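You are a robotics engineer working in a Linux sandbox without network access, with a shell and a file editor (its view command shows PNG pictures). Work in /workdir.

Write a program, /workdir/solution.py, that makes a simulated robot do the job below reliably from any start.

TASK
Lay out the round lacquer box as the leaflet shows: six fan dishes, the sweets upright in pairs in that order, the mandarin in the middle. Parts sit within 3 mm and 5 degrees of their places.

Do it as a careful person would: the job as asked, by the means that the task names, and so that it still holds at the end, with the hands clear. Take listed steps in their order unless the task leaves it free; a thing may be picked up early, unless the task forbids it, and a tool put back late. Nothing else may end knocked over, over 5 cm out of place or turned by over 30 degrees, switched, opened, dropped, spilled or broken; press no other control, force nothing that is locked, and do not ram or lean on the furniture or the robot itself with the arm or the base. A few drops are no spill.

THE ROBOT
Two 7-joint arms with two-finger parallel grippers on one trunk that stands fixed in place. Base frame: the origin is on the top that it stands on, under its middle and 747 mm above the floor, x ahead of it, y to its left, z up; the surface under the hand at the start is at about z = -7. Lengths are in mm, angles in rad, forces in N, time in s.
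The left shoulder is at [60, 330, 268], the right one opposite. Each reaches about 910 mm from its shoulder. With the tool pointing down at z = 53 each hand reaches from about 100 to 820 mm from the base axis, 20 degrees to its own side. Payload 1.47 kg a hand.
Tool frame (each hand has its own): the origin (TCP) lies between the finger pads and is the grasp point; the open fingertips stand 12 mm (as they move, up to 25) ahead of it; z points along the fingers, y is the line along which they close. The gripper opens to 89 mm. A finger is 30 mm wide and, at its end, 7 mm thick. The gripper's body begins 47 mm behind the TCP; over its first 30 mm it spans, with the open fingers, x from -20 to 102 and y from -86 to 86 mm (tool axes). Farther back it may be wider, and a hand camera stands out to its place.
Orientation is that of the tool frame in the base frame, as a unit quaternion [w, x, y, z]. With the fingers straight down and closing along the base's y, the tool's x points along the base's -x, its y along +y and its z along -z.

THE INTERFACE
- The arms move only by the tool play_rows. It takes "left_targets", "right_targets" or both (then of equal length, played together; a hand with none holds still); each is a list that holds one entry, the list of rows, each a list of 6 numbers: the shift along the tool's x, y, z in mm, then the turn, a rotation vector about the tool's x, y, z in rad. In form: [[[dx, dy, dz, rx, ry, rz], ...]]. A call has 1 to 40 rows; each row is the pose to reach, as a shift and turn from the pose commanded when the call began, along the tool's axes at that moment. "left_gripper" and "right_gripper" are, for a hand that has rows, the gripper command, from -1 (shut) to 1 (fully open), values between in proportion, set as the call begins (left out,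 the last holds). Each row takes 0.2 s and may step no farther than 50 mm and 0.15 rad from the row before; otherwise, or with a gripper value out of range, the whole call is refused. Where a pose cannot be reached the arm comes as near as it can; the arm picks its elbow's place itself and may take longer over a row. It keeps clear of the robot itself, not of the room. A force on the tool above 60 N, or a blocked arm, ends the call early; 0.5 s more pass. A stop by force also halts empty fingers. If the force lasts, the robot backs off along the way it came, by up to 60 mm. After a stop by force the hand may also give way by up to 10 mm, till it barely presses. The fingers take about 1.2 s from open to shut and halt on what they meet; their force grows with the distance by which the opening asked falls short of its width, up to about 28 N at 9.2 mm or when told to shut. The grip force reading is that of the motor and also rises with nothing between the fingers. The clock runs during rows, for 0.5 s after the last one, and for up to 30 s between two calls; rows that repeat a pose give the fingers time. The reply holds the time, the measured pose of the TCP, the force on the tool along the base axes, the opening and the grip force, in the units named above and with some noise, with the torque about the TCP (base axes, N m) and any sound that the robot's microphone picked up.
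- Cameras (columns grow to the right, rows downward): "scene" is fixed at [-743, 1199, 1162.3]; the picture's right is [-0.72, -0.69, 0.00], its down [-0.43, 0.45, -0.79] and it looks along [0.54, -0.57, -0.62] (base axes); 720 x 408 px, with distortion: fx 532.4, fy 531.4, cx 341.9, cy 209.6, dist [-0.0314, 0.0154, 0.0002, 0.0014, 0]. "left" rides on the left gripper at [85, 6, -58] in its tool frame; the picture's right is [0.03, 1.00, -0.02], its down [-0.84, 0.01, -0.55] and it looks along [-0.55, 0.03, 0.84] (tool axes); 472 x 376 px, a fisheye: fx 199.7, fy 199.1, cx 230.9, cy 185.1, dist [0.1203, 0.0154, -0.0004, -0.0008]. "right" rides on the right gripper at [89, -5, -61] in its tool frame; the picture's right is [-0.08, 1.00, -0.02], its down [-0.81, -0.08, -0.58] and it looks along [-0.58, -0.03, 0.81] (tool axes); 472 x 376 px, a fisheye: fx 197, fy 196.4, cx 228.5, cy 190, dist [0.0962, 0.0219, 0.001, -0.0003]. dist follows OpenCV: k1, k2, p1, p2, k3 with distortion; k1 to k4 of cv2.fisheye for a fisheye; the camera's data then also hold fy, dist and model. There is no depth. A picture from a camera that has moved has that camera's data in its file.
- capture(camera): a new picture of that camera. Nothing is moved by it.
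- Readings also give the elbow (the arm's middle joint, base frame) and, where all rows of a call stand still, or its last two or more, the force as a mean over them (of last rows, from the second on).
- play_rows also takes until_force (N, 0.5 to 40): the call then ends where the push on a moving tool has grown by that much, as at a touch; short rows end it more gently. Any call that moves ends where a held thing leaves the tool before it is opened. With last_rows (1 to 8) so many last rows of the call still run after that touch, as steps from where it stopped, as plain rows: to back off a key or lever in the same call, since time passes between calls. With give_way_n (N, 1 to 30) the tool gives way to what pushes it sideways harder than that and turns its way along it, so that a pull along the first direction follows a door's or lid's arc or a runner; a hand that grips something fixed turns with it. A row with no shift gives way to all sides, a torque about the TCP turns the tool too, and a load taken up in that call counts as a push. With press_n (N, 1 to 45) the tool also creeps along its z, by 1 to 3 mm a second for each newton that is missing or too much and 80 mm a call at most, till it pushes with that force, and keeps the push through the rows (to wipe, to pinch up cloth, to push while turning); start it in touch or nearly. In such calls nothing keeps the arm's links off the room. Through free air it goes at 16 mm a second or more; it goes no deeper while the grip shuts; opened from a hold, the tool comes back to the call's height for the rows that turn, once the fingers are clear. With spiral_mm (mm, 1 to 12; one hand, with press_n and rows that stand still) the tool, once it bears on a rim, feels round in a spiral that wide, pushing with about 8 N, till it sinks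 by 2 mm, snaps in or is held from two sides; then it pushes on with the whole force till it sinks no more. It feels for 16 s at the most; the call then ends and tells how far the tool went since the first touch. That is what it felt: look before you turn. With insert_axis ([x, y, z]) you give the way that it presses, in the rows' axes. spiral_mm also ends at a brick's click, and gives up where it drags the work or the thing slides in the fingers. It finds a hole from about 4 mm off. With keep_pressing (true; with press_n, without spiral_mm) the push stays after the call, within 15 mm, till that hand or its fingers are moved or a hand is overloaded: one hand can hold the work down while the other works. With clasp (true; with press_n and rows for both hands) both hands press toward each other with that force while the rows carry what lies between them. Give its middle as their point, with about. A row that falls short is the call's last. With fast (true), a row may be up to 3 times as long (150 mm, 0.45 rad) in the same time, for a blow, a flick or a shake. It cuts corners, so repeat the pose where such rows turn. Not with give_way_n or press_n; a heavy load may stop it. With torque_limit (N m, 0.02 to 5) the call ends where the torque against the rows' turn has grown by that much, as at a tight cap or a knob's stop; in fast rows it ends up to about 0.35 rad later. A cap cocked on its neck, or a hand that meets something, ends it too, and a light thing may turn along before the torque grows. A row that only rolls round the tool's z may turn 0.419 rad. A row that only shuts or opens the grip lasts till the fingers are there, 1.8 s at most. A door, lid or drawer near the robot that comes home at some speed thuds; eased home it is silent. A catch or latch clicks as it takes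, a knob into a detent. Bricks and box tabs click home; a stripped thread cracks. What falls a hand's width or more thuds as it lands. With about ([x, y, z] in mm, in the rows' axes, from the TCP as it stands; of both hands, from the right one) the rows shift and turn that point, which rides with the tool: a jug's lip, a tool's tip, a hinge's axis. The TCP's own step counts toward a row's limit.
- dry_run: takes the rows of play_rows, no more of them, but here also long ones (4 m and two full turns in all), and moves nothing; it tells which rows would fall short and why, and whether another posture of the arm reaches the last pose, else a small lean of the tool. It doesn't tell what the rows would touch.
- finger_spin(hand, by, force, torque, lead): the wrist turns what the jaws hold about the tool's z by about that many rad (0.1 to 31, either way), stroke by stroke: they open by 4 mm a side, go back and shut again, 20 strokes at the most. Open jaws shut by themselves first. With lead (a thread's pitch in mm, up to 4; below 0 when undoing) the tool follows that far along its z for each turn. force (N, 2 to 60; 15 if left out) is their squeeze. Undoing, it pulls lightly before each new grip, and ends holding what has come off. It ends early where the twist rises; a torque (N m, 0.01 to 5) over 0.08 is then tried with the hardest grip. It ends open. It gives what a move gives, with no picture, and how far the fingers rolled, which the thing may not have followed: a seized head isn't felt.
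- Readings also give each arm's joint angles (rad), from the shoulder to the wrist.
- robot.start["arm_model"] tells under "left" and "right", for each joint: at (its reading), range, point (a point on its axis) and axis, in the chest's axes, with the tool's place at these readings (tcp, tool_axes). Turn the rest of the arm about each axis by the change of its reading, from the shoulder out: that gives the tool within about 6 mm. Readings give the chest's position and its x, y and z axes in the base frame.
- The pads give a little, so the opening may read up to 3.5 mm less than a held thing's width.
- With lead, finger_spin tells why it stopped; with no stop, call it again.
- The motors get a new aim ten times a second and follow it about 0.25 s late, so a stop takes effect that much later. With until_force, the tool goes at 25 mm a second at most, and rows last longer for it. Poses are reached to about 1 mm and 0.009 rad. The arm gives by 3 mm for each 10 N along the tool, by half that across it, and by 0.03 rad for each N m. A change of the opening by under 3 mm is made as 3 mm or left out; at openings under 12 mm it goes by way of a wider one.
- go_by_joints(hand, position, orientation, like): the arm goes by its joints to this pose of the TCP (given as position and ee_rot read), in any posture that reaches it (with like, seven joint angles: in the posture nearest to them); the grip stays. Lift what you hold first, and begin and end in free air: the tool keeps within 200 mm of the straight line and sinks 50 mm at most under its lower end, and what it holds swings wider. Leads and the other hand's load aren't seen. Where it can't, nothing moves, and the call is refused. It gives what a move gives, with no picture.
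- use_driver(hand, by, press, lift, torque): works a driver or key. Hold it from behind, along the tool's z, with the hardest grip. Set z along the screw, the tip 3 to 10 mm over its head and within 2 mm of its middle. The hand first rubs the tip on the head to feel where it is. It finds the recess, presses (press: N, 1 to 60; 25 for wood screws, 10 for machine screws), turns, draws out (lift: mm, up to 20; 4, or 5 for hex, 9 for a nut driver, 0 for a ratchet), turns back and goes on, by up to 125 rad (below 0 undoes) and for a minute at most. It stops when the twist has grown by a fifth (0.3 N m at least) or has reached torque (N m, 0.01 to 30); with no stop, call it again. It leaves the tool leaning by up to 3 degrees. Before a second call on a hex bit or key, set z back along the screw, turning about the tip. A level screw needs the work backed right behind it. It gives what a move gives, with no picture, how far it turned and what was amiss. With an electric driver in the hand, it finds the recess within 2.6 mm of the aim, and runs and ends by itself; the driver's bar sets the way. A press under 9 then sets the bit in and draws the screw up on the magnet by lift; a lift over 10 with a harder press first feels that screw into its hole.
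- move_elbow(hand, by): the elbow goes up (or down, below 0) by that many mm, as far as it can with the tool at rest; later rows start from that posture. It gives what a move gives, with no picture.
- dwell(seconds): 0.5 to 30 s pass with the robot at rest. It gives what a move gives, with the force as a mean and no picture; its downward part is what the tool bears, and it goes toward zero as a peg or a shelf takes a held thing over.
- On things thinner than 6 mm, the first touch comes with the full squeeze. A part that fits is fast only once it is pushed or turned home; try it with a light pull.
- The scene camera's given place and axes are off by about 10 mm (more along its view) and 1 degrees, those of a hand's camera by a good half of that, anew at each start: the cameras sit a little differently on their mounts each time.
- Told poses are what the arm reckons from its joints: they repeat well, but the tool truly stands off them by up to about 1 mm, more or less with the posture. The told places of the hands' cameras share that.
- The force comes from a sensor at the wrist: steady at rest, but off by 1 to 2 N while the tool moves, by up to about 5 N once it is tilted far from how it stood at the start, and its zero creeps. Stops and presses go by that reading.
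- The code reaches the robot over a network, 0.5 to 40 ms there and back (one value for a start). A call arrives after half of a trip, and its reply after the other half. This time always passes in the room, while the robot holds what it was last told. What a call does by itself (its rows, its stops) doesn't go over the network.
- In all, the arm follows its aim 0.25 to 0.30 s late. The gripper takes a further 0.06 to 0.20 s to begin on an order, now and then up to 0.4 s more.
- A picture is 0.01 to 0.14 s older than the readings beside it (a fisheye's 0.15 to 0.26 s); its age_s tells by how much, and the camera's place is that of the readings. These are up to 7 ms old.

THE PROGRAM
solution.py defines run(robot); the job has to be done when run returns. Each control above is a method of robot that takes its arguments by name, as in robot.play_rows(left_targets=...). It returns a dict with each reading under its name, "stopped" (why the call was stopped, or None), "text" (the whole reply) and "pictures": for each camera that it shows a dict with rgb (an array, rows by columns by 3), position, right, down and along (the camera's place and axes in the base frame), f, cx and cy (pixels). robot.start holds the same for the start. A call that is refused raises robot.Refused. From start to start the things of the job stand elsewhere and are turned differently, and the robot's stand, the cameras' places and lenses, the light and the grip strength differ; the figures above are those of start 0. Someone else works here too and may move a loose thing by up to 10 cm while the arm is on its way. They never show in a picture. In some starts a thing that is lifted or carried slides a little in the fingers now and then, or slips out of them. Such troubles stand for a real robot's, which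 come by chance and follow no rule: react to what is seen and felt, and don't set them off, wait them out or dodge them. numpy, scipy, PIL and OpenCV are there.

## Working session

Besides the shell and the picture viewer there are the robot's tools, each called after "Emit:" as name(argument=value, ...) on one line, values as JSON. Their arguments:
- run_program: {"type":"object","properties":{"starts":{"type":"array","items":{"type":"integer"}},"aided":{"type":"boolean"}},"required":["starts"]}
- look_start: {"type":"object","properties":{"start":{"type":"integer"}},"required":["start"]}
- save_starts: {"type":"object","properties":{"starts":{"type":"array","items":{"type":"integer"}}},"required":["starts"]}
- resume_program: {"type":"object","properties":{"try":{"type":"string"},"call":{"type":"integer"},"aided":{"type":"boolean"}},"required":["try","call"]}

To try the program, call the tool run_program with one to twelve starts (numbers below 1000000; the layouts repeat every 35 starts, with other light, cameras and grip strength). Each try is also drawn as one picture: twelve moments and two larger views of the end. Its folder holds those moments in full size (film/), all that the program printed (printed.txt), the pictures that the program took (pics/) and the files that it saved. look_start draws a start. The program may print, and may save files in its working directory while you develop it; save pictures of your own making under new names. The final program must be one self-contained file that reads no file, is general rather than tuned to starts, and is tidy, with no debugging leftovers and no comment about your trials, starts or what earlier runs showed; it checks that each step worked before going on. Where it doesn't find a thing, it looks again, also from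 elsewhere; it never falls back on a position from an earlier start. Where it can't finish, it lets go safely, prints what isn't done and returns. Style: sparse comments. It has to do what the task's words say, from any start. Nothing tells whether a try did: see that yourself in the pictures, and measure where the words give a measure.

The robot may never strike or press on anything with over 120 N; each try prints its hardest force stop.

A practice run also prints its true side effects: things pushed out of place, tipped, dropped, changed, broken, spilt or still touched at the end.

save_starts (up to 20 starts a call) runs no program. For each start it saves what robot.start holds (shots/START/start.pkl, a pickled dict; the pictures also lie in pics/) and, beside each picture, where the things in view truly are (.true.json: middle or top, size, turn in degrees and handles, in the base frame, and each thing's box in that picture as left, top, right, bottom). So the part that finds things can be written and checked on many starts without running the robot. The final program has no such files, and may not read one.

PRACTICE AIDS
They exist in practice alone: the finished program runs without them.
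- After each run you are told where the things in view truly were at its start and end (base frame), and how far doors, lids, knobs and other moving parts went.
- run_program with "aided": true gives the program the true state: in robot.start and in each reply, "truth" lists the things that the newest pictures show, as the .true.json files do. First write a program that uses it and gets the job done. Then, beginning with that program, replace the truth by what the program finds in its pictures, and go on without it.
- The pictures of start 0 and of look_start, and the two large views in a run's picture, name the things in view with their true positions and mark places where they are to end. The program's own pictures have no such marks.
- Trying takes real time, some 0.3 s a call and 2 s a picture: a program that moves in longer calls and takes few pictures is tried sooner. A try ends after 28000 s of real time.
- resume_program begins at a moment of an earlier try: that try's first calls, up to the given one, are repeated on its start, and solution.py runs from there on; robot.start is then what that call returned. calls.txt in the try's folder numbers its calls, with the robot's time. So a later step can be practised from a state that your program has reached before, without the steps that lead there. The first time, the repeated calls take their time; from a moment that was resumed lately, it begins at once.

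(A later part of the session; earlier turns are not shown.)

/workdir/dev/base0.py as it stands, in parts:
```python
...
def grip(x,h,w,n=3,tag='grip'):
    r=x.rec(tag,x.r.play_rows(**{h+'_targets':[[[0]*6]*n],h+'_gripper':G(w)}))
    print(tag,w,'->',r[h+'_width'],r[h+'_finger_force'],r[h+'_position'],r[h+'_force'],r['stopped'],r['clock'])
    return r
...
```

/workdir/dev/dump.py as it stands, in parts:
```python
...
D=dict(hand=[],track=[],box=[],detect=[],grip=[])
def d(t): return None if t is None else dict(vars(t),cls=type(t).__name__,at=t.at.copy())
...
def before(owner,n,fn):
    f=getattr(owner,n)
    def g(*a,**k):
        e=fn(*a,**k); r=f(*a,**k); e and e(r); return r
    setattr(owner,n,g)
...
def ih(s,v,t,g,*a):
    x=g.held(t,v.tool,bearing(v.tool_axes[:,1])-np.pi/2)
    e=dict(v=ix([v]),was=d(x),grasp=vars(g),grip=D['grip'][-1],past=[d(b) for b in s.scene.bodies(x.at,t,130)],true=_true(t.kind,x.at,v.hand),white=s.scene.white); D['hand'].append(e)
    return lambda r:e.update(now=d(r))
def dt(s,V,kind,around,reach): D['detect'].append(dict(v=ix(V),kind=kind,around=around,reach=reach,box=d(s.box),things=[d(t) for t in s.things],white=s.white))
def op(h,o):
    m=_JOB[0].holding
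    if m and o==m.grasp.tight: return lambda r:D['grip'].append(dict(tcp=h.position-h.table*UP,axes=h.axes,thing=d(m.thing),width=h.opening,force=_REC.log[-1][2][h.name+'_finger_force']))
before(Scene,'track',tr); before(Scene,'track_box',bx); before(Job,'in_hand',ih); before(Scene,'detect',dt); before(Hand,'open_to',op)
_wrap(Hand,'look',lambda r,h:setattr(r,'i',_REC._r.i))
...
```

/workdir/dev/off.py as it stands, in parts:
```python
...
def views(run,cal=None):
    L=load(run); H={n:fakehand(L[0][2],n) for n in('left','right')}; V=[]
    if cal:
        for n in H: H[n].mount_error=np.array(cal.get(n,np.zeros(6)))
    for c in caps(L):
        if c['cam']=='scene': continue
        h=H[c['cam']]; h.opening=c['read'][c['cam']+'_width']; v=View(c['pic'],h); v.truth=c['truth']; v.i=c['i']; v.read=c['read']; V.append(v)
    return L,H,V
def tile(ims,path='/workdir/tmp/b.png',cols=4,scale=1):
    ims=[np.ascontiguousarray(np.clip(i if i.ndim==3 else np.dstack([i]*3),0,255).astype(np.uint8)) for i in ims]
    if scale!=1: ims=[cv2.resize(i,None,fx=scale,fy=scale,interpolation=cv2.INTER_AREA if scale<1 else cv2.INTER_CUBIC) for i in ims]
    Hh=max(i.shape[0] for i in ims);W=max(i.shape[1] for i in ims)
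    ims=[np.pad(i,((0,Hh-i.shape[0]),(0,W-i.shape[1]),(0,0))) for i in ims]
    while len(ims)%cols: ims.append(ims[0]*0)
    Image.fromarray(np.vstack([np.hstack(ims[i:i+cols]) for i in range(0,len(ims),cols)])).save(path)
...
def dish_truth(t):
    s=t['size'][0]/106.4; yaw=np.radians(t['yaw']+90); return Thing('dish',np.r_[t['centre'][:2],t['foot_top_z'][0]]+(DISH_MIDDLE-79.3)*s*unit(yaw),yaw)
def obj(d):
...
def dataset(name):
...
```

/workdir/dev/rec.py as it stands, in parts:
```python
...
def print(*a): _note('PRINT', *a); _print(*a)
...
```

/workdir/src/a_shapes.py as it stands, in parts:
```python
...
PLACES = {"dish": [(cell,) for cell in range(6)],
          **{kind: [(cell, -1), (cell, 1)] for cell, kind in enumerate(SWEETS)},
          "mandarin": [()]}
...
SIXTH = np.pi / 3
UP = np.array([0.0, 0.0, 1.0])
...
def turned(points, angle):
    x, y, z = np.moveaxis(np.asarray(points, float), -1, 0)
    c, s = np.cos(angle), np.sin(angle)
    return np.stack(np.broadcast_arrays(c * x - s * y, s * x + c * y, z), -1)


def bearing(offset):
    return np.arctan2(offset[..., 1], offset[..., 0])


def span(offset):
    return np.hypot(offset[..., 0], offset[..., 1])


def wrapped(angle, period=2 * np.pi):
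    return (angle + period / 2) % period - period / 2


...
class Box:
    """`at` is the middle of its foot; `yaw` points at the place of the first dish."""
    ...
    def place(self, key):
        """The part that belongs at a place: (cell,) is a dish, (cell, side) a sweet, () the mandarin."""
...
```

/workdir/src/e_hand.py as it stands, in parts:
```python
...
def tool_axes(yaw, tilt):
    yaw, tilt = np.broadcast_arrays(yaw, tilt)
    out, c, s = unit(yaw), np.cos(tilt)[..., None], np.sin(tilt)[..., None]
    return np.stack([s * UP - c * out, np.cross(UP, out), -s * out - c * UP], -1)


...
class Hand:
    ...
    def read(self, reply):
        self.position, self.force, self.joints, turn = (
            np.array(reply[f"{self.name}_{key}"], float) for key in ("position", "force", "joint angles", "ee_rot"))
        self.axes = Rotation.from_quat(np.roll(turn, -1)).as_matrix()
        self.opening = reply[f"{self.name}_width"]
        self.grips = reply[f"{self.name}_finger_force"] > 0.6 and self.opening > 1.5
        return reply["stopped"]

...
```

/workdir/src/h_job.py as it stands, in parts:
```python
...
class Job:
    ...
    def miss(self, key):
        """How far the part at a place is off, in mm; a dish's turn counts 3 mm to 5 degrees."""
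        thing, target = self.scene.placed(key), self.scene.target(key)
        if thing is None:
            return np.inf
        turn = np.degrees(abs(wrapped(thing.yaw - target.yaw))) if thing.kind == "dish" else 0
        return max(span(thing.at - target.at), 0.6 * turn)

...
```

```bash
cd /workdir && ls runs | tail -12; ls runs/017_start47; W=150 ./nt 017_start47 150 420
```

```text
016_start43
016_start45
016_start46
016_start48
016_start49
016_start50
017_start47
017_start51
017_start70
017_start71
017_start74
017_start75
calls.txt
film
film.png
log.pkl
notes.txt
pics
printed.txt
solution.py
150/p32 grip 50.92 61.20 24.40 [0.2 0. 1.6]
153/p33 in_hand 0.57 fit [-1.7 2.1 2.7] true [0.3 -0.3 0.2] E[-0.4 -3.1 2.5] 3.3deg
153/p33 box True 0.73 E[1.8 -0.5 -0.3] -0.1deg
155/p33 lower 0.24 [0.5 0.1 0.1] None
157/p33 lower 12.14 [0.4 0. 0.1] stop4 
162/p33 lower 8.64 [0.7 -0.5 1.] stop4 
167/p33 lower 3.84 [0.3 -0.1 0.7] stop3 
172/p34 box True 0.79 E[0.2 0. -1.] 0.2deg
172/p34 track dish True 0.98 E[0.4 -0.8 -1.] 1.0deg
172/p34 MISS dish (2,) 0.70
173/p34 PLAN dish left 0.48 [148.3 -60.4 34.4 2.2 0.] (5,) [293. -184.6 42.2 3.5 0.] [0. 1.1 -34.4] 14.00
176/p35 track dish True 0.65 E[-0.8 -1.1 -0.8] 0.6deg
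178/p35 lower -0.27 [0.4 0. 0.6] None
179/p35 grip 50.92 61.20 24.70 [0.6 0.1 1.3]
182/p36 in_hand 0.73 fit [-3.5 0.9 4.6] true [0.7 -0.3 0.2] E[1.9 -3.9 4.3] -0.3deg
182/p36 box True 0.73 E[-0.6 1.3 -0.7] 0.3deg
184/p36 lower 0.14 [0.5 -0.1 -0.1] None
188/p36 lower 6.04 [0.5 0. 1.] stop4 
192/p36 lower 6.14 [0.6 0.2 1.] stop5 
197/p36 lower 6.14 [0.5 0.6 1.1] stop4 
201/p36 lower 5.84 [1.1 0.1 1.] stop4 
205/p36 lower 6.14 [0.4 -0.5 0.6] stop4 
209/p36 lower 5.94 [0.7 0.3 0.9] stop4 
214/p36 lower 6.04 [0.6 -0.5 0.7] stop4 
218/p36 lower 5.94 [0.9 0.4 0.9] stop3 
223/p36 lower 5.64 [0.4 0.1 1.] stop4 
223/p36 PRINT Trying again: the dish does not go into its cell
226/p36 lower 0.63 [0.4 0. 0.7] None
229/p36 PLAN dish left 0.41 [147.9 -60.9 34.4 2.2 0.] (5,) [292.2 -183.3 42.5 3.5 0.] [0. 1.1 -34.4] 14.00
232/p37 track dish True 0.65 E[-0.3 -0.8 -0.8] 0.5deg
234/p37 lower -0.17 [0.5 0. 0.4] None
235/p37 grip 50.92 61.20 23.50 [0.5 -0.2 0.8]
238/p38 in_hand 0.73 fit [-3.8 0.7 5.] true [1.1 -0.2 0.9] E[2.6 -4.3 4.1] -0.1deg
238/p38 box True 0.68 E[-1.1 1.7 -1.] 0.4deg
240/p38 lower -0.34 [0.5 0. 0.2] None
243/p38 lower 11.36 [1.1 -0.5 0.6] stop5 
247/p38 lower 6.66 [0.5 0.1 1.2] stop4 
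251/p38 lower 11.16 [1.5 -0.6 1.1] stop5 
255/p38 lower 6.66 [0.9 0.6 1.1] stop4 
260/p38 lower 6.76 [0.6 0.1 0.9] stop4 
264/p38 lower 6.66 [0.9 0.5 0.9] stop4 
268/p38 lower 6.46 [0.5 -0.5 0.7] stop4 
272/p38 lower 6.56 [0.9 0.2 0.9] stop5 
276/p38 lower 6.66 [0.3 0.2 0.9] stop3 
276/p38 PRINT Trying again: the dish does not go into its cell
279/p38 lower 0.53 [0.6 0.1 0.7] None
282/p38 PLAN dish left 0.41 [148.4 -60.6 34.4 2.2 0.] (5,) [290.8 -179.2 42.2 3.5 0.] [0. 1.1 -34.4] 14.00
285/p39 track dish True 0.65 E[-0.2 -0.6 -0.8] 0.5deg
287/p39 lower 0.03 [0.4 0.1 0.5] None
288/p39 grip 50.92 61.20 23.10 [0.5 0.2 0.7]
291/p40 in_hand 0.73 fit [-3.4 0.9 4.7] true [1. -0.6 0.8] E[1.8 -4.2 4.] -0.3deg
291/p40 box True 0.75 E[-0.2 1. -0.9] 0.2deg
293/p40 lower -0.32 [0.6 0.1 0.2] None
295/p40 lower 10.88 [1.3 0.8 0.3] stop5 
299/p40 lower 6.58 [0.9 0.4 0.9] stop4 
303/p40 lower 5.98 [0.7 0. 0.8] stop4 
307/p40 lower 6.28 [1.6 1.3 1.4] stop3 
311/p40 lower 6.48 [0. 0. 1.1] stop3 
315/p40 lower 6.18 [0.8 0.5 0.9] stop3 
319/p40 lower 6.18 [0. -0.9 0.7] stop4 
324/p40 lower 6.28 [0.5 0.5 0.7] stop4 
328/p40 lower 6.18 [0.3 0.1 0.6] stop4 
328/p40 PRINT Trying again: the dish does not go into its cell
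331/p40 lower 0.53 [0.5 0.5 0.1] None
334/p40 PLAN dish left 0.41 [148.5 -61.4 34.4 2.2 0.] (5,) [289.5 -175.6 42.3 3.5 0.] [0. 1.1 -34.4] 14.00
337/p41 track dish False 0.63 E[-0.2 -0.6 -0.8] 0.5deg
337/p41 PRINT Trying again: the dish is not where it was
345/p43 detect dish (array([147.7, -60.7, 0.]), 150) unseen ['d0.78E[0.5 -1.3 -0.8] 0.5deg', 'd0.46[572. -312. 0.]', 'd1.10E[0.4 -0.4 -0.8] 0.9deg']
349/p43 dry [332. -164.9 165. 5.1 0.1] right hand would fall short: row 7, 8, 9, 10, 11, 12, 13, 14, 15, 16, 17 (row 7: the arm would meet the robot's
350/p43 PLAN dish left 0.77 [149.1 -61.2 34.4 5.4 0.] (1,) [427.2 -145.9 42.3 2.2 0.] [0. -1.1 -34.4] 14.00
354/p44 track dish False 0.59 E[0.4 -0.4 -0.8] 0.9deg
354/p44 PRINT Trying again: the dish is not where it was
362/p46 detect dish (array([148.2, -60.5, 0.]), 150) unseen ['d0.78E[0.5 -1.3 -0.8] 0.5deg', 'd0.46[572. -312. 0.]', 'd1.10E[0.4 -0.2 -0.8] 0.8deg']
366/p46 dry [332.1 -164.8 165. 5.1 0.1] right hand would fall short: row 7, 8, 9, 10, 11, 12, 13, 14, 15, 16, 17 (row 7: the arm would meet the robot'
367/p46 dry [332.1 -164.8 165. 5.1 0.1] right hand would fall short: row 7, 8, 9, 10, 11, 12, 13, 14, 15, 16, 17 (row 7: the arm would meet the robot'
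368/p46 dry [332.1 -164.8 165. 5.1 0.1] right hand would fall short: row 7, 8, 9, 10, 11, 12, 13, 14, 15, 16, 17 (row 7: the arm would meet the robot'
369/p46 dry [291.7 -178. 84.1 4.9 0.2] right hand would fall short: row 11, 12 (row 11: the arm would meet the robot's body; short by 5.0 mm and 0.524
370/p46 dry [151.2 -58.5 96.9 2.2 0.2] left hand would fall short: row 8, 9, 10, 11 (row 8: the arm would meet the robot's body; short by 31.0 mm and 
371/p46 PLAN dish right 1.22 [146.9 -63.5 36.9 2.8 0.2] (1,) [428.2 -142.8 44.9 0.8 0.2] [-3.3 -1.1 -36.9] 14.00
374/p47 track dish True 0.71 E[0.5 0.1 0.] 0.1deg
376/p47 lower -1.48 [-0.5 0. 0.5] None
377/p47 grip 50.92 61.50 25.60 [-0.6 0. 0.7]
380/p48 in_hand 0.62 fit [-2.1 -0.5 5.5] true [-0.2 -0.4 -0.1] E[-0.4 -1.9 5.6] -1.1deg
380/p48 box True 0.74 E[0.2 0.5 0.6] -0.2deg
382/p48 lower -0.51 [-0.2 0. -0.3] None
384/p48 lower 6.69 [-0.7 -0.2 0.8] stop4
388/p48 lower 6.49 [-0.4 -0.1 0.4] stop4
392/p48 lower 6.49 [-0.4 0. 0.1] stop4
396/p48 lower 6.79 [-0.4 0.1 0.2] stop3
400/p48 lower 6.49 [-0.4 -0.1 0.6] stop4
405/p48 lower 6.39 [-0.6 -0.3 0.3] stop3
410/p48 lower 6.39 [-0.3 0.2 0.] stop3
414/p48 lower 10.79 [-0.7 0.2 -0.2] stop3
418/p48 lower 6.29 [-0.7 -0.4 0.7] stop3
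418/p48 PRINT Trying again: the dish does not go into its cell
```

View /workdir/start0/pics/000_scene.png

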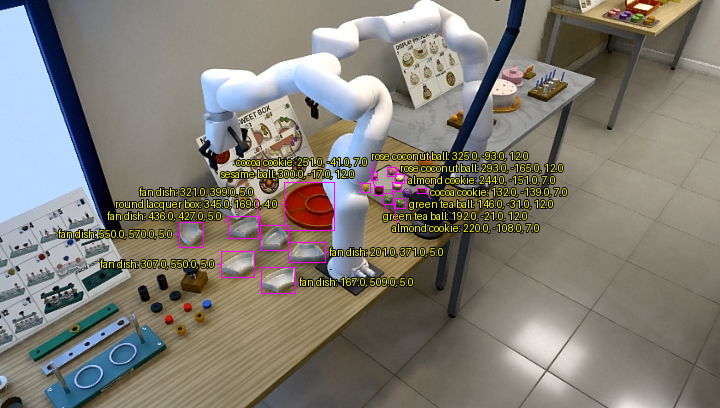

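```bash
cd /workdir && cat dev/replay.py dev/load.py tmp/ed.py; python - <<'E'
s=open('dev/dump.py').read()
s=s.replace("return lambda r:e.update(now=d(r))\ndef dt","return lambda r:e.update(now=d(r[0]))\ndef dt")
a=s.index("def op(h,o):"); b=s.index("before(Scene,'track',tr)")
s=s[:a]+'''def op(J,m):
    return lambda r:r and D['grip'].append(dict(tcp=m.hand.position-m.hand.table*UP,axes=m.hand.axes,thing=d(m.thing),width=m.hand.opening,force=_REC.log[-1][2][m.hand.name+'_finger_force']))
'''+s[b:].replace("before(Hand,'open_to',op)","before(Job,'take',op)")
open('dev/dump.py','w').write(s)
E
(for s in 47 51 70; do timeout 900 python dev/dump.py 017_start$s; done > tmp/d1.txt 2>&1 &) ; (for s in 71 74 75; do timeout 900 python dev/dump.py 017_start$s; done > tmp/d2.txt 2>&1 &); sleep 240; cat tmp/d1.txt tmp/d2.txt
```

```text
# exec this; replay(run, upto) runs the current sources against a recorded log and returns the Job
import sys,glob; sys.path.insert(0,'/workdir/dev')
exec(open('/workdir/dev/off.py').read())
exec(compile(open('/workdir/dev/rec.py').read(),'rec','exec'))
class End(BaseException): pass
class Replay:
    class Refused(Exception): pass
    def __init__(s,log,upto): s.log=log; s.start=log[0][2]; s.i=0; s.upto=upto or len(log)-1
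    def __getattr__(s,name):
        def call(**k):
            # captures are matched in order; other calls take the next of their kind before the next capture
            j=s.i+1
            while j<=s.upto and s.log[j][0]!=name and (name=='capture' or s.log[j][0]!='capture'): j+=1
            if j>s.upto: raise End()
            if s.log[j][0]!=name:
                if name=='dry_run': return {'text':'every row'}
                return dict(next(r for n,_,r in s.log[s.i::-1] if 'left_position' in r),stopped=None)
            s.i=j; r=s.log[j][2]
            if 'refused' in r: raise s.Refused(r['refused'])
            return r
        return call
VIEWS=[]
_wrap(Hand,'look',lambda r,h: VIEWS.append(r))
def replay(name,upto=None):
    VIEWS.clear()
    try: run(Replay(load(name),upto))
    except End: pass
    return _JOB[0]
if __name__=='__main__' and len(sys.argv)>1 and sys.argv[0].endswith('replay.py'):
    replay(sys.argv[1],int(sys.argv[2]) if len(sys.argv)>2 else None); _print('\n'.join(_NOTES))
import pickle,numpy as np,glob,os,json
from PIL import Image
def load(run):
    d=f'/workdir/runs/{run}'
    log=pickle.load(open(d+'/log.pkl','rb'))
    files=sorted(f for f in glob.glob(d+'/pics/*.png') if not os.path.basename(f).startswith('000'))
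    k=0
    for n,kw,r in log[1:]:
        for c,p in r.get('pictures',{}).items():
            assert files[k].endswith(c+'.png'),(files[k],c)
            p['rgb']=np.array(Image.open(files[k]).convert('RGB')); p['file']=files[k]; k+=1
    return log
def caps(log):
    out=[];last=log[0][2]
    for i,(n,kw,r) in enumerate(log):
        if 'left_position' in r: last=r
        if i:
            for c,p in r.get('pictures',{}).items(): out.append(dict(i=i,cam=c,pic=p,read=last,truth=r.get('truth')))
    return out
def sub(f,a,b,n=1):
    f='/workdir/src/'+[x for x in __import__('os').listdir('/workdir/src') if x.startswith(f+'_')][0] if len(f)==1 else f
    s=open(f).read(); assert a in s,(f,a); open(f,'w').write(s.replace(a,b) if n==0 else s.replace(a,b,n))
def cut(f,a,b,new):
    f='/workdir/src/'+[x for x in __import__('os').listdir('/workdir/src') if x.startswith(f+'_')][0] if len(f)==1 else f
    s=open(f).read(); i=s.index(a); j=s.index(b,i+1) if b else len(s); open(f,'w').write(s[:i]+new+s[j:])
017_start47 121 views 80 tracks
Traceback (most recent call last):
  File "/workdir/dev/dump.py", line 32, in <module>
    J=replay(name)
  File "<string>", line 22, in replay
  File "/workdir/dev/load.py", line 10, in load
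    assert files[k].endswith(c+'.png'),(files[k],c)
           ~~~~~~~~~~~~~~~~~^^^^^^^^^^
AssertionError: ('/workdir/runs/017_start51/pics/1000_right.png', 'left')
017_start70 60 views 21 tracks
017_start71 82 views 71 tracks
017_start74 77 views 44 tracks
```

```bash
cd /workdir && sed -i "s|files=sorted(f for f in glob.glob(d+'/pics/\*.png') if not os.path.basename(f).startswith('000'))|files=sorted((f for f in glob.glob(d+'/pics/*.png') if not os.path.basename(f).startswith('000')),key=lambda f:int(os.path.basename(f).split('_')[0]))|" dev/load.py && ls runs/017_start51/pics | tail -3; ls runs/017_start47/pics | sort -n | tail -2; (for s in 47 51; do timeout 900 python dev/dump.py 017_start$s; done > tmp/d1.txt 2>&1 &); sleep 150; cat tmp/d1.txt tmp/d2.txt; ls -la data
```

```text
981_right.png
986_right.json
986_right.png
980_right.json
980_right.png
017_start47 121 views 80 tracks
017_start71 82 views 71 tracks
017_start74 77 views 44 tracks
017_start75 107 views 48 tracks
total 860
drwxr-xr-x  2 agent agent   4096 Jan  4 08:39 .
drwxr-xr-x 10 agent agent   4096 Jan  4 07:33 ..
-rw-r--r--  1 agent agent 114806 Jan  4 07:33 015_start0.pkl
-rw-r--r--  1 agent agent  60749 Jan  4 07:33 015_start12.pkl
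-rw-r--r--  1 agent agent  50356 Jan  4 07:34 015_start16.pkl
-rw-r--r--  1 agent agent   2506 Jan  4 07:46 016_start36.pkl
-rw-r--r--  1 agent agent   5342 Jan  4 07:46 016_start37.pkl
-rw-r--r--  1 agent agent   4758 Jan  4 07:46 016_start38.pkl
-rw-r--r--  1 agent agent   4758 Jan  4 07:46 016_start39.pkl
-rw-r--r--  1 agent agent   4944 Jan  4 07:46 016_start40.pkl
-rw-r--r--  1 agent agent   4958 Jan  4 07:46 016_start41.pkl
-rw-r--r--  1 agent agent   4961 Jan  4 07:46 016_start43.pkl
-rw-r--r--  1 agent agent   4555 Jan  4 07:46 016_start45.pkl
-rw-r--r--  1 agent agent   5128 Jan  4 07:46 016_start46.pkl
-rw-r--r--  1 agent agent   1318 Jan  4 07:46 016_start48.pkl
-rw-r--r--  1 agent agent   4958 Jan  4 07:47 016_start49.pkl
-rw-r--r--  1 agent agent   1318 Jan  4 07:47 016_start50.pkl
-rw-r--r--  1 agent agent 164716 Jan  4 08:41 017_start47.pkl
-rw-r--r--  1 agent agent  52694 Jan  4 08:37 017_start70.pkl
-rw-r--r--  1 agent agent 123146 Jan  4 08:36 017_start71.pkl
-rw-r--r--  1 agent agent  79987 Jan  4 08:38 017_start74.pkl
-rw-r--r--  1 agent agent 121067 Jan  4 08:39 017_start75.pkl
```

```bash
cd /workdir && cat > tmp/v1.py <<'E'
exec(open('/workdir/dev/off.py').read())
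ims=[]
for name,ns in (('017_start47',(33,36,41,48)),('017_start75',None),('017_start74',None)):
    D=dataset(name)
    if ns is None:
        ns=[e.n for e in D.hand if e.was.kind=='dish'][:2]; ns=ns+[ns[0]-1,ns[1]+1]
    for n in ns: ims.append(D.views[n-1].rgb)
tile(ims,cols=4)
E
python tmp/v1.py; cat tmp/d1.txt
```

```text
017_start47 121 views 80 tracks
```

View /workdir/tmp/b.png

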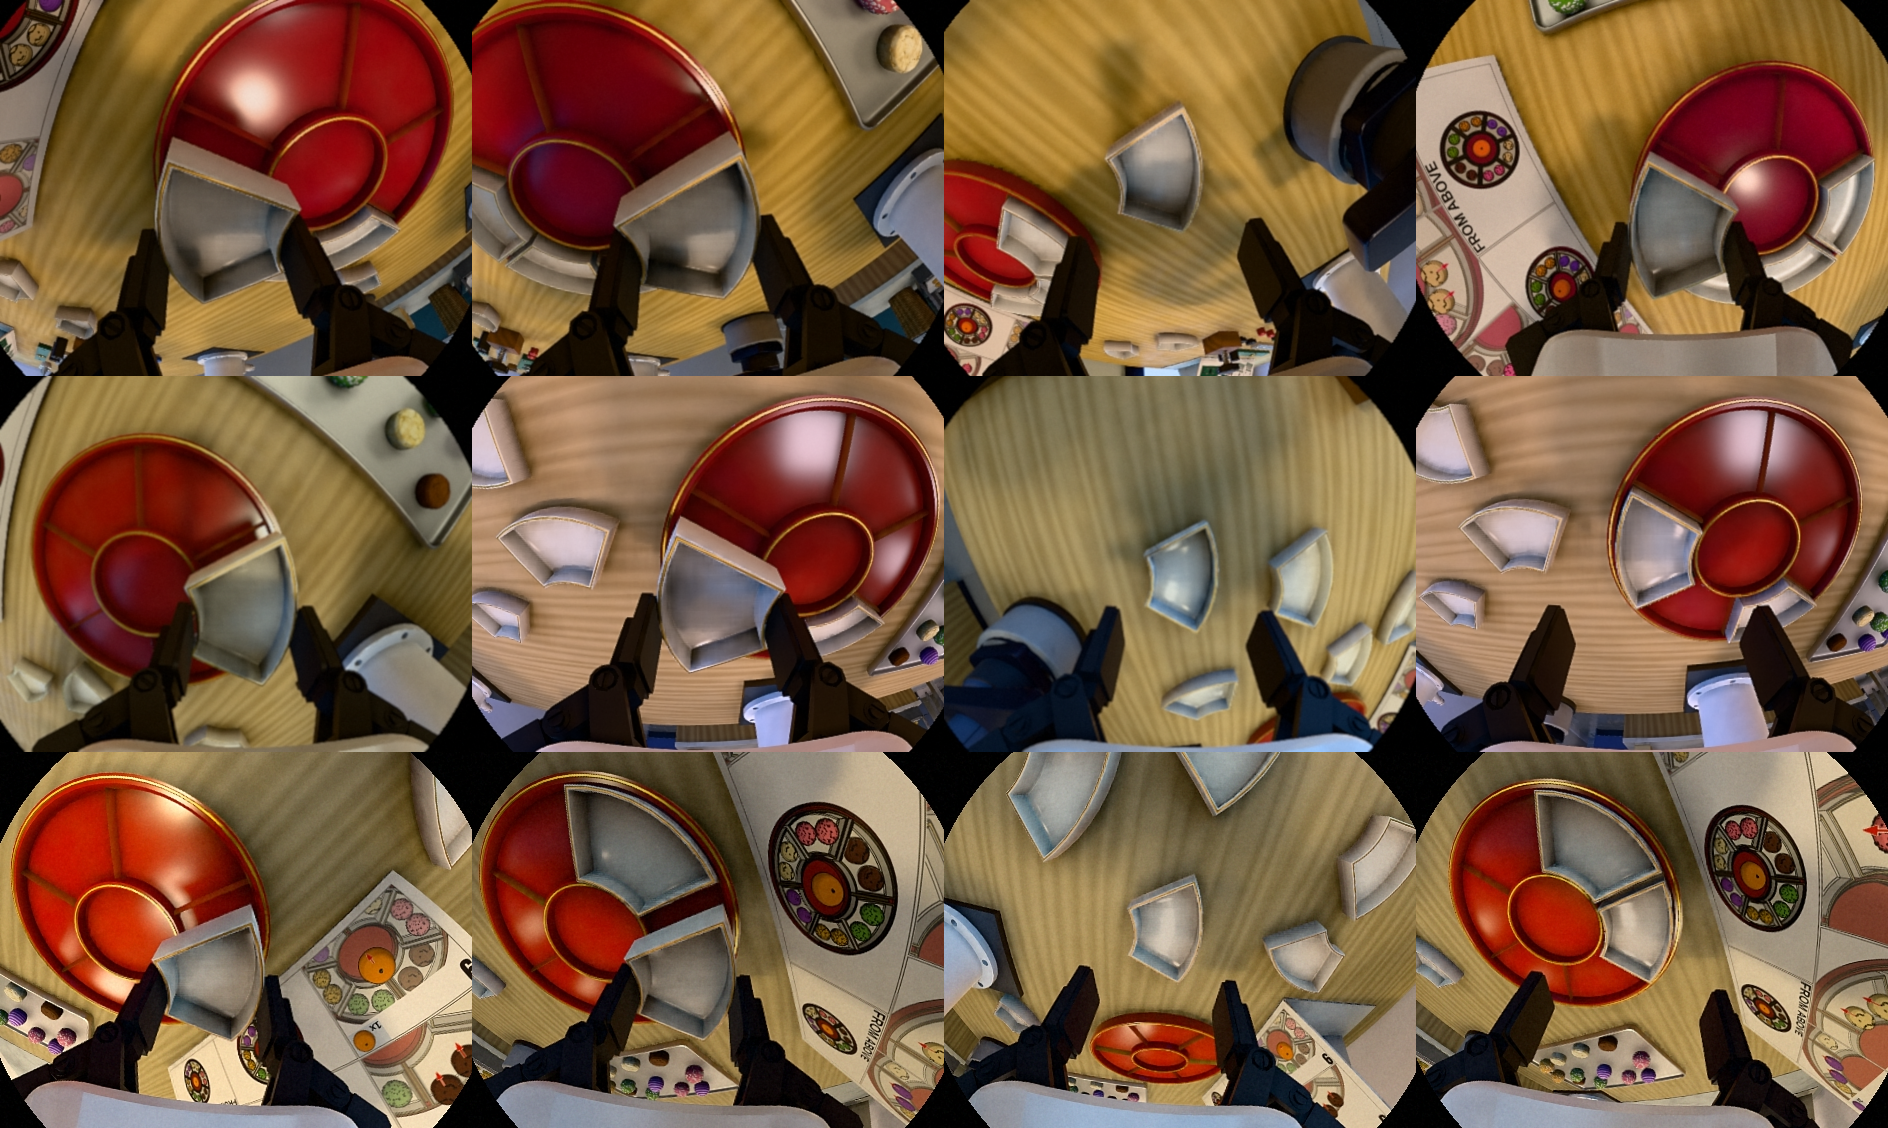

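```bash
cd /workdir && cat tmp/d1.txt; cat > tmp/v2.py <<'E'
exec(open('/workdir/dev/off.py').read())
np.set_printoptions(precision=1)
for name in sorted(glob.glob('data/01[57]*')):
    name=name[5:-4]; D=dataset(name); out=[]
    for e in D.hand:
        if e.true is None: continue
        v=e.v[0]; yaw=bearing(v.tool_axes[:,1])-np.pi/2; d=turned(e.true[0]-e.was.at,-yaw)
        if span(d)>25: continue
        dy=np.degrees(wrapped(e.true[1]-e.was.yaw)) if e.was.kind=='dish' else 0
        big=np.abs(d).max()>1.6 or e.true[2]
        out.append(f"{e.n}{e.was.kind[0]}{d}{dy:.0f}T{e.true[2]}w{e.grasp['width']:.0f}t{e.grasp['tilt']}" if big else e.was.kind[0])
    print(name,' '.join(out).replace('[ ','[').replace('  ',' '))
E
python tmp/v2.py
```

```text
017_start47 121 views 80 tracks
015_start0 d d d d d d d 42s[1.1 -0.3 -2. ]0T0w32t0.0 43s[1.3 -0.1 -2.3]0T0w32t0.0 44s[1.9 -0.4 -2.2]0T0w32t0.0 s 48s[1.  0. -2.2]0T0w32t0.0 49s[1.3 -0.2 -2.1]0T0w32t0.0 50s[1.6 0.2 -2.3]0T0w32t0.0 51s[2.  0.2 -2.3]0T0w32t0.0 54g[1.4 0.1 -2.1]0T0w32t0.0 55g[0.7 0.1 -2.3]0T0w32t0.0 56g[0.1 -0.5 -2.5]0T0w32t0.0 57g[-0.3 -0.6 -2.3]0T0w32t0.0 g 63g[1.  0.3 -2. ]0T0w32t0.0 64g[0.8 0.5 -2.5]0T0w32t0.0 65g[1.  0.1 -2.2]0T0w32t0.0 81g[0.7 0.1 -3.2]0T0w32t0.0 82g[1.6 0. -3. ]0T0w32t0.0 83g[5.6 0.2 -3.1]0T0w32t0.0 84g[5.4 -0.3 -3. ]0T0w32t0.0
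015_start12 d 25d[-1.4 -6.2 -47.1]7T0w61t0.0 d d d d d d s s s 55s[3.6 -0.2 -1.1]0T0w30t0.0
015_start16 d 25d[1.6 0.8 -1.3]-1T0w57t0.0 d d 40d[1.7 -0.4 -0.7]1T0w57t0.2
017_start47 d d d d d d d d d 72d[1.5 -0.4 -3.9]1T3w61t0.2 d s s s s s 88s[3.6 -0.5 -1.2]0T0w30t0.0 g g g 96g[1.8 -0.2 -0.5]0T0w30t0.0 g g c c c c 107c[-2.5 0.1 -0.6]0T0w32t0.0
017_start70 d 27d[0.1 -0.6 -1.1]-0T1w64t0.0 30d[-0.7 -0.2 -7.1]1T1w64t0.0 d d d d 46d[1.2 0.3 -1.4]0T1w5t0.0 d d d d d 58d[0.9 -0.2 -4. ]-0T2w5t0.0 d
017_start71 d d d d d d s s s s s 57s[0.4 -0.5 -2.8]0T0w32t0.35 58s[1. -0.3 -2. ]0T0w32t0.35 59s[0.6 -0.2 -2. ]0T0w32t0.35 g g 66g[-1.1 -0.3 -0.8]0T1w32t0.0
017_start74 d d d d d 47d[-0.4 0.6 -0.6]0T1w5t0.35 d 52s[-0.5 -0.5 -1.7]0T0w28t0.0 s 54s[3.4 -0.7 -0.4]0T0w28t0.0 61s[1.1 2.1 -0.8]0T1w28t0.0 62s[0.1 2.5 0.7]0T0w28t0.0 63s[0.4 2.7 0.2]0T1w28t0.0 s
017_start75 d d d d d d d d d d s s s 68s[-0.1 0.7 0.2]0T2w28t0.0 69s[-1.  0.5 -0.5]0T2w28t0.0 70s[-0.7 0.1 -0.2]0T2w28t0.0 g g g g g 92g[0.4 -1.5 3.2]0T1w28t0.65 93g[0.2 -1.4 2.7]0T2w28t0.65 94g[-0.8 -1.2 2.9]0T2w28t0.65 96g[-2.3 2.1 3.6]0T1w28t0.2 97g[-2.3 1.5 2.8]0T2w28t0.2 98g[-2.6 1.4 3.6]0T2w28t0.2 100g[-2.1 -0.6 3.5]0T1w28t0.65 101g[-2.1 -0.3 3.6]0T1w28t0.65 102g[-2.1 -1.6 4. ]0T1w28t0.65 104g[-3.3 1.4 3.1]0T1w28t0.2 105g[-3.5 2.  2.9]0T2w28t0.2 106g[-2.6 1.4 2.6]0T3w28t0.2
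```

```bash
cd /workdir && grep -n "PLAN sesame" runs/017_start47/notes.txt | head -1 | cut -c1-40; W=135 ./nt 017_start47 660 1000 | grep -v -E "track (dish|rose|almon|taro)| dry " | head -120
```

```text
208:639/p77 PLAN sesame ball right 1.27 
662/p81 lower 3.18 [-0.9 0. 0.2] stop3
667/p82 box True 0.82 E[1. -0.2 -0.5] 0.2deg
667/p82 track sesam True 0.94 1.60 E[1.3 -0.5 -0.4]
674/p84 box True 0.80 E[1. -0.2 -0.2] 0.2deg
674/p84 track sesam True 0.85 2.17 E[0.1 0.1 -0.2]
674/p84 MISS sesam (0, 1) 1.30
675/p84 PLAN sesame ball right 1.40 [235.1 -486.3 36.5 3.5 0.] (0, -1) [354.1 -202.4 43.7 2.8 0.] [7. 0. -32.] 14.00
679/p85 track sesam True 0.90 2.08 E[0.5 -0.5 0.6]
681/p85 lower -0.12 [-0.9 -0.3 0.5] None
682/p85 grip 23.61 25.70 4.70 [-0.8 -0.1 0.6]
685/p86 in_hand 0.90 fit [1.1 -0. 0.] true [0.8 -0. -1.1] E[0.5 0. 1.1]
685/p86 box True 0.71 E[1.1 -0.1 -0.3] 0.1deg
687/p86 lower 4.05 [-0.5 0. 0.7] stop3
688/p87 in_hand 0.88 fit [-3.1 -1.9 0.] true [0.7 -0.1 -0.8] E[3.8 0.2 0.8]
692/p87 lower 4.25 [-1. 0.2 0.2] stop3
693/p88 in_hand 0.85 fit [2.6 1.4 0.] true [3.6 -0.5 -1.2] E[1. -0.4 1.2]
697/p88 lower 4.15 [-0.6 -0.1 0.3] stop3
702/p89 box True 0.78 E[0.9 -0.3 -0.4] 0.3deg
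702/p89 track sesam True 0.86 1.70 E[-1.4 -0.7 -0.4]
702/p89 MISS sesam (0, -1) 1.60
703/p89 PLAN green tea ball right 1.06 [372.6 -467.9 36.5 4.5 0.] (1, -1) [424.1 -153.6 43.6 3.8 0.] [7. 0. -32.] 14.00
705/p90 track green True 0.92 2.13 E[1.3 0.8 0.6]
707/p90 lower 0.08 [-0.7 0. 0.1] None
708/p90 grip 23.61 26.00 3.30 [-0.9 0. 0.8]
711/p91 in_hand 1.00 fit [1.2 -0.3 -0.] true [1. -0.2 -0.2] E[0.4 0.5 0.2]
711/p91 box True 0.74 E[0.4 0.2 -0.4] 0.1deg
714/p91 lower 3.91 [-0.5 -0.3 0.5] stop4
715/p92 in_hand 1.00 fit [1.3 -1.3 0.] true [0.5 -0.2 -0.9] E[0.3 0. 0.9]
719/p92 lower 4.01 [-0.9 -0.2 1.1] stop4
720/p93 in_hand 1.00 fit [0.7 -1.2 0.] true [0.1 -0.1 -1.1] E[0. -0.2 1.1]
724/p93 lower 4.11 [-0.8 -0.3 0.3] stop3
729/p94 box True 0.81 E[0.7 0. -0.3] 0.2deg
729/p94 track green True 0.99 2.04 E[0. -1.8 -0.3]
729/p94 MISS green (1, -1) 0.80
730/p94 PLAN green tea ball right 1.12 [449.9 -344.6 36.5 4.6 0.] (1, 1) [430.6 -130.2 43.6 4.1 0.] [-7. 0. -32.] 14.00
732/p95 track green True 0.93 1.26 E[0. 1.8 0.6]
734/p95 lower -0.42 [-0.7 -0.1 0.1] None
735/p95 grip 23.61 26.00 4.70 [-0.7 -0.5 0.9]
738/p96 in_hand 0.94 fit [2.1 -0.8 -0.] true [1.8 -0.2 -0.5] E[0.3 1.1 0.5]
738/p96 box True 0.77 E[0.6 -0.2 -0.6] 0.1deg
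741/p96 lower 4.54 [-0.8 -0.1 0.9] stop4
742/p97 in_hand 1.00 fit [0.9 -0. -0.] true [1.5 0.4 -0.6] E[-0.2 1.3 0.6]
746/p97 lower 4.54 [-0.8 0.2 0.5] stop4
747/p98 in_hand 0.91 fit [1. 0.3 -0.] true [1.1 -0. -0.4] E[0.1 0.8 0.4]
751/p98 lower 4.34 [-0.8 -0.3 1.] stop4
756/p99 box True 0.80 E[0.6 0.1 -0.7] 0.0deg
756/p99 track green True 0.86 2.51 E[0.3 -1.2 -0.7]
756/p99 MISS green (1, 1) 1.70
757/p99 PLAN cocoa cookie right 4.10 [452. -423.2 40.7 3.9 0.5] (2, 1) [392.3 -46.9 47.5 1.8 0.5] [-2.1 0. -36.2] 14.00
759/p100 track cocoa True 1.00 1.00 E[1.2 -0.2 0.6]
761/p100 lower 0.46 [-0.3 -0.2 0.2] None
762/p100 grip 25.12 27.50 4.40 [0. -0.5 2.]
765/p101 in_hand 1.00 fit [0.6 -0.5 -0.] true [0.6 0.1 -0.3] E[0.4 -0.2 0.3]
765/p101 box True 0.84 E[0.6 -0.1 -0.] 0.2deg
768/p101 lower 1.03 [-0.9 -0.6 2.8] None
769/p102 in_hand 1.00 fit [0.4 -0.4 -0.] true [0.8 -0.3 -0.6] E[0.4 -0.7 0.6]
774/p103 box True 0.85 E[0.6 0.1 0.3] 0.2deg
774/p103 track cocoa True 1.00 1.11 E[0.3 0.2 0.4]
774/p103 MISS cocoa (2, 1) 1.10
777/p103 PLAN cocoa cookie right 5.08 [302.4 -398.5 38.9 1.6 0.] (2, -1) [415.2 -70.2 46.8 1.6 0.] [-7. 0. -34.4] 8.00
780/p104 track cocoa True 1.00 0.94 E[0.6 -0.9 0.6]
782/p104 lower 0.32 [-0.7 -0.3 0.1] None
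783/p104 grip 25.12 26.90 4.00 [-0.9 -0.5 0.9]
788/p105 in_hand 0.86 fit [1. -0.7 -0.] true [1. 0.3 -1.1] E[0.7 -0.4 1.1]
788/p105 box True 0.77 E[0.5 -0.1 0.9] 0.2deg
790/p105 lower 0.09 [-1.2 0. 0.9] None
791/p106 in_hand 0.54 fit [3.7 4.8 0.] true [1. -0.5 -0.7] E[-2. 1.9 0.7]
795/p106 lower 0.29 [-0.7 0. 0.1] None
796/p107 in_hand 0.86 fit [8.4 -5.5 0.] true [-2.5 0.1 -0.6] E[-6.2 8.9 0.6]
800/p107 lower 0.49 [-0.9 0.7 -0.5] None
805/p108 box False 0.24 E[-3.5 3.9 0.9] 1.2deg
805/p108 track cocoa False 0.43 1.61 E[-8.7 8.2 -0.] TILT11
812/p110 box False 0.22 E[-3.5 3.9 0.9] 1.2deg
812/p110 track cocoa False 0.27 1.61 E[-8.7 8.2 -0.] TILT11
812/p110 MISS cocoa (2, -1) inf
819/p112 detect cocoa cookie (array([419.3, -75.8, 12.9]), 150) unseen ['t1.00[252.7 -406. 4.5]', 't0.93[434.5 -510. 4.5]', 'r0.97E[0.1
820/p112 PLAN cocoa cookie right 9.93 [428.3 -86.6 48.2 4.4 0.5] (2, -1) [420.2 -78. 49.1 4.6 0.5] [-2.1 0. -36.2] 3.00
822/p112 STOP the arm fell short [-0.3 -0.1 0.2]
822/p112 STOP the arm fell short [-0.3 -0.1 0.2]
822/p112 PRINT Trying again: the arm fell short
826/p112 PLAN cocoa cookie right 10.36 [424.3 -78.5 46.5 1.5 0.] (2, -1) [415.1 -70.4 47.4 1.6 0.] [-7. 0. -34.4] 3.00
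829/p113 track cocoa True 0.86 0.49 E[-1.8 2. -0.9] TILT11
829/p113 track cocoa True 1.00 0.94 E[-2.7 2.3 -0.] TILT11
829/p113 track green True 0.83 2.82 E[-0.2 0.4 1.]
832/p113 lower 8.19 [-0.9 -0.5 0.6] stop4
832/p113 PRINT Trying again: the fingers met something beside the cocoa cookie
834/p113 PLAN cocoa cookie right 8.51 [396.5 -51.7 49.1 3. 0.5] (2, 1) [391.9 -46.9 49.1 1.8 0.5] [-2.1 0. -36.2] 3.00
836/p114 track cocoa True 0.93 0.94 E[1. 0.2 1.]
836/p114 track cocoa True 1.00 0.75 E[0.3 -0. 0.1]
839/p114 lower 2.25 [-0.6 -0.4 0.3] stop4
839/p114 PRINT Trying again: the fingers met something beside the cocoa cookie
843/p114 PLAN cocoa cookie left 10.28 [408.5 -55. 47.4 3.3 0.] (2, 1) [397.6 -51.9 47.4 3.4 0.] [7. 0. -34.4] 3.00
848/p115 track cocoa True 1.00 1.83 E[0.3 -0.1 0.1]
848/p115 track cocoa True 0.83 1.63 E[1.7 0. -0.8]
851/p115 lower 7.66 [0.9 0.3 0.6] stop4 
851/p115 PRINT Trying again: the fingers met something beside the cocoa cookie
853/p115 PLAN cocoa cookie left 9.15 [401.8 -48.1 49.1 2.1 0.5] (2, 1) [393.7 -49. 49.1 0.3 0.5] [-2.1 0. -36.2] 8.00
856/p116 track cocoa True 1.00 1.94 E[-0.7 -0.2 0.1]
856/p116 track cocoa True 1.00 2.01 E[0.4 0.2 -0.8]
860/p116 lower 9.60 [0.2 1.1 2.1] stop4 
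860/p116 PRINT Trying again: the fingers met something beside the cocoa cookie
866/p116 PLAN cocoa cookie left 13.29 [397. -46.8 48.5 3.3 0.7] (2, 1) [386.6 -45.7 48.5 3.5 0.7] [-5.5 0. -35.6] 3.00
870/p117 track cocoa True 0.92 1.84 E[0.7 -0.1 0.1]
870/p117 track cocoa True 1.00 1.93 E[1.5 -0.2 -0.8]
873/p117 lower 10.47 [-0.4 -0.3 0.9] stop4 
873/p117 PRINT Trying again: the fingers met something beside the cocoa cookie
879/p117 PLAN cocoa cookie right 13.31 [397.4 -46.8 48.5 1.8 0.7] (2, 1) [386.6 -45.7 48.5 1.9 0.7] [-5.5 0. -35.6] 3.00
881/p118 track cocoa True 1.00 1.72 E[0.4 0.1 1.]
881/p118 track cocoa True 0.94 1.55 E[-0.2 0.1 0.1]
884/p118 lower 10.32 [-1.3 -0.4 0.8] stop3
884/p118 PRINT Trying again: the fingers met something beside the cocoa cookie
887/p118 PLAN cocoa cookie right 13.39 [402.3 -50.8 49.2 1.7 0.3] (2, 1) [392.5 -49.1 49.2 1.9 0.3] [1.3 0. -36.3] 3.00
889/p119 track cocoa True 0.96 1.35 E[0.8 -0.1 1.]
889/p119 track cocoa True 1.00 0.88 E[0.4 -0.3 0.1]
892/p119 lower 9.09 [-0.5 -0.1 1.] stop4
892/p119 PRINT Trying again: the fingers met something beside the cocoa cookie
898/p119 PLAN cocoa cookie left 13.57 [402.7 -51. 49.2 3.2 0.3] (2, 1) [392.5 -49.1 49.2 3.4 0.3] [1.3 0. -36.3] 3.00
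902/p120 track cocoa True 0.93 1.73 E[-0.4 0.3 0.1]
902/p120 track cocoa True 1.00 2.04 E[-0.4 -0.5 -0.8]
905/p120 lower 9.44 [0.2 0.2 1.] stop3 
```

```bash
cd /workdir && cat tmp/d1.txt; cat > tmp/v3.py <<'E'
exec(open('/workdir/dev/off.py').read())
np.set_printoptions(precision=1)
def tr(v,kind,at):
    T=[t for t in v.truth or [] if kind.split()[0] in t['name'] and 'centre' in t]
    if not T: return None
    t=min(T,key=lambda t:span(np.array(t['centre'])-at)); p=np.r_[t['centre'][:2],t['foot_top_z'][0]-v.hand.table]
    return p,np.radians(t['yaw']),t['tilt'],t['size']
for name in sorted(glob.glob('data/017*')):
    name=name[5:-4]; D=dataset(name); print(name); last=None
    for e in D.hand:
        if e.was.kind=='dish': continue
        first=last is None or (e.grip['tcp']!=last).any(); last=e.grip['tcp']
        if first: k=0; e0=e
        else: k+=1
        if k!=1: continue
        v=e.v[0]; B=[b for b in e.past if isinstance(b,Box)][0]; b=tr(v,'lacquer',B.at)
        if b is None or e.true is None: continue
        Bt=Box(b[0],B.yaw+wrapped(b[1]-B.yaw,SIXTH),B.scale); key=min(PLACES[e.was.kind],key=lambda k:span(Bt.place(k).at-e.true[0])); P=Bt.place(key)
        yaw=bearing(v.tool_axes[:,1])-np.pi/2
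        print(' ',e.n,e.was.kind[:5],'re' if e.grip['thing']['place'] else '  ',e.grasp['tilt'],'miss(tool)',turned(e.true[0]-P.at,-yaw),'(rad,tan)',turned(e.true[0]-P.at,-P.yaw)[:2],'inhand',turned(e.true[0]-e.was.at,-yaw),'box',turned(P.at-B.place(key).at,-yaw),'aim',turned(e.was.at-B.place(key).at,-yaw),np.array(tr(v,e.was.kind,P.at)[3])/B.scale)
E
python tmp/v3.py
```

```text
017_start47 121 views 80 tracks
017_start47
  80 sesam    0.0 miss(tool) [-0.4  0.5  2. ] (rad,tan) [0.6 0.4] inhand [ 0.8  0.3 -0.6] box [ 1.1 -0.7  0.3] aim [-0.1 -0.4  2.8] [30.9 30.9 26.9]
  87 sesam    0.0 miss(tool) [-1.  -0.2  2. ] (rad,tan) [-0.3  1. ] inhand [ 0.7 -0.1 -0.8] box [ 1.2 -0.3  0.3] aim [-0.6 -0.4  3.1] [30.9 30.9 26.9]
  92 green    0.0 miss(tool) [-1.1  0.7  2. ] (rad,tan) [0.6 1.1] inhand [ 0.5 -0.2 -0.9] box [ 0.5 -0.3  0.4] aim [-1.   0.7  3.3] [30.9 30.9 26.9]
  97 green    0.0 miss(tool) [0.9 1.1 3. ] (rad,tan) [ 1. -1.] inhand [ 1.5  0.4 -0.6] box [ 0.1 -0.6  0.6] aim [-0.5  0.   4.1] [30.9 30.9 26.9]
  102 cocoa    0.5 miss(tool) [ 0.7  0.2 -0. ] (rad,tan) [-0.2  0.7] inhand [ 0.8 -0.3 -0.6] box [0.2 0.3 0. ] aim [0.1 0.8 0.6] [31.9 31.9 16.9]
  106 cocoa    0.0 miss(tool) [ 0.8  0.5 -0. ] (rad,tan) [-0.6  0.7] inhand [ 1.  -0.5 -0.7] box [ 0.1  0.4 -0.9] aim [-0.1  1.4 -0.2] [31.9 31.9 16.9]
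017_start70
017_start71
  43 sesam    0.0 miss(tool) [ 0.7 -0.1  3.3] (rad,tan) [-0.2 -0.7] inhand [ 0.7 -0.  -1.6] box [-0.5 -0.3 -0.5] aim [-0.5 -0.4  4.4] [30.2 30.2 27.4]
  48 sesam    0.0 miss(tool) [ 1.3 -0.1  3.3] (rad,tan) [-0.  -1.3] inhand [ 1.   0.7 -0.4] box [-0.3 -0.  -0.5] aim [ 0.  -0.9  3.3] [30.2 30.2 27.4]
  58 sesam re 0.35 miss(tool) [-0.2  2.7  0.3] (rad,tan) [2.7 0.4] inhand [ 1.  -0.3 -2. ] box [-0.  -1.3 -0.3] aim [-1.2  1.6  2. ] [30.2 30.2 27.4]
  65 green    0.0 miss(tool) [-0.8  0.3  2.3] (rad,tan) [-0.2 -0.9] inhand [-1.3 -0.2 -0.9] box [ 0.   0.2 -0.4] aim [0.5 0.6 2.9] [30.2 30.2 27.4]
017_start74
  53 sesam    0.0 miss(tool) [ 1.1 -2.   1.9] (rad,tan) [-1.9 -1.3] inhand [ 0.1 -0.6 -1.2] box [-1.  -0.  -0.6] aim [ 0.  -1.4  2.5] [30.2 30.2 27. ]
  62 sesam    0.0 miss(tool) [ 0.9  2.  10.9] (rad,tan) [ 2.1 -0.7] inhand [0.1 2.5 0.7] box [-0.9  0.3 -0.1] aim [-0.1 -0.2 10. ] [30.2 30.2 27. ]
017_start75
  64 sesam    0.0 miss(tool) [-1.5 -1.2  3.7] (rad,tan) [-1.1  1.6] inhand [0.1 0.4 0.1] box [0.8 1.  1.1] aim [-0.8 -0.5  4.7] [30.7 30.7 27.5]
  69 sesam    0.0 miss(tool) [-1.3 -1.1  0.7] (rad,tan) [-1.2  1.2] inhand [-1.   0.5 -0.5] box [0.8 0.6 1.2] aim [ 0.4 -1.   2.3] [30.7 30.7 27.5]
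  74 green    0.0 miss(tool) [ 0.6 -0.8  2.7] (rad,tan) [-0.8 -0.6] inhand [ 1.  -0.1 -0.3] box [0.2 0.1 0.8] aim [-0.2 -0.6  3.8] [30.7 30.7 27.5]
  83 green    0.2 miss(tool) [ 2.5  1.1 -1.3] (rad,tan) [-1.   2.6] inhand [ 0.2  0.4 -0.1] box [-2.3 -0.4  0.8] aim [-0.   0.3 -0.4] [30.7 30.7 27.5]
  93 green    0.65 miss(tool) [ 0.8 -1.8 26.7] (rad,tan) [-1.8 -0.8] inhand [ 0.2 -1.4  2.7] box [-0.5  0.4  1.2] aim [ 0.1  0.  25.1] [30.7 30.7 27.5]
  97 green    0.2 miss(tool) [-2.1 -0.2 23.7] (rad,tan) [-0.4  2.1] inhand [-2.3  1.5  2.8] box [-0.9  1.1  1.4] aim [-0.7 -0.6 22.3] [30.7 30.7 27.5]
  101 green    0.65 miss(tool) [-2.8 -1.1 27.7] (rad,tan) [-1.1  2.8] inhand [-2.1 -0.3  3.6] box [0.5 0.4 1.4] aim [-0.2 -0.5 25.4] [30.7 30.7 27.5]
  105 green    0.2 miss(tool) [-3.4  1.3 22.7] (rad,tan) [0.9 3.5] inhand [-3.5  2.   2.9] box [-0.3  0.5  1. ] aim [-0.2 -0.3 20.7] [30.7 30.7 27.5]
```

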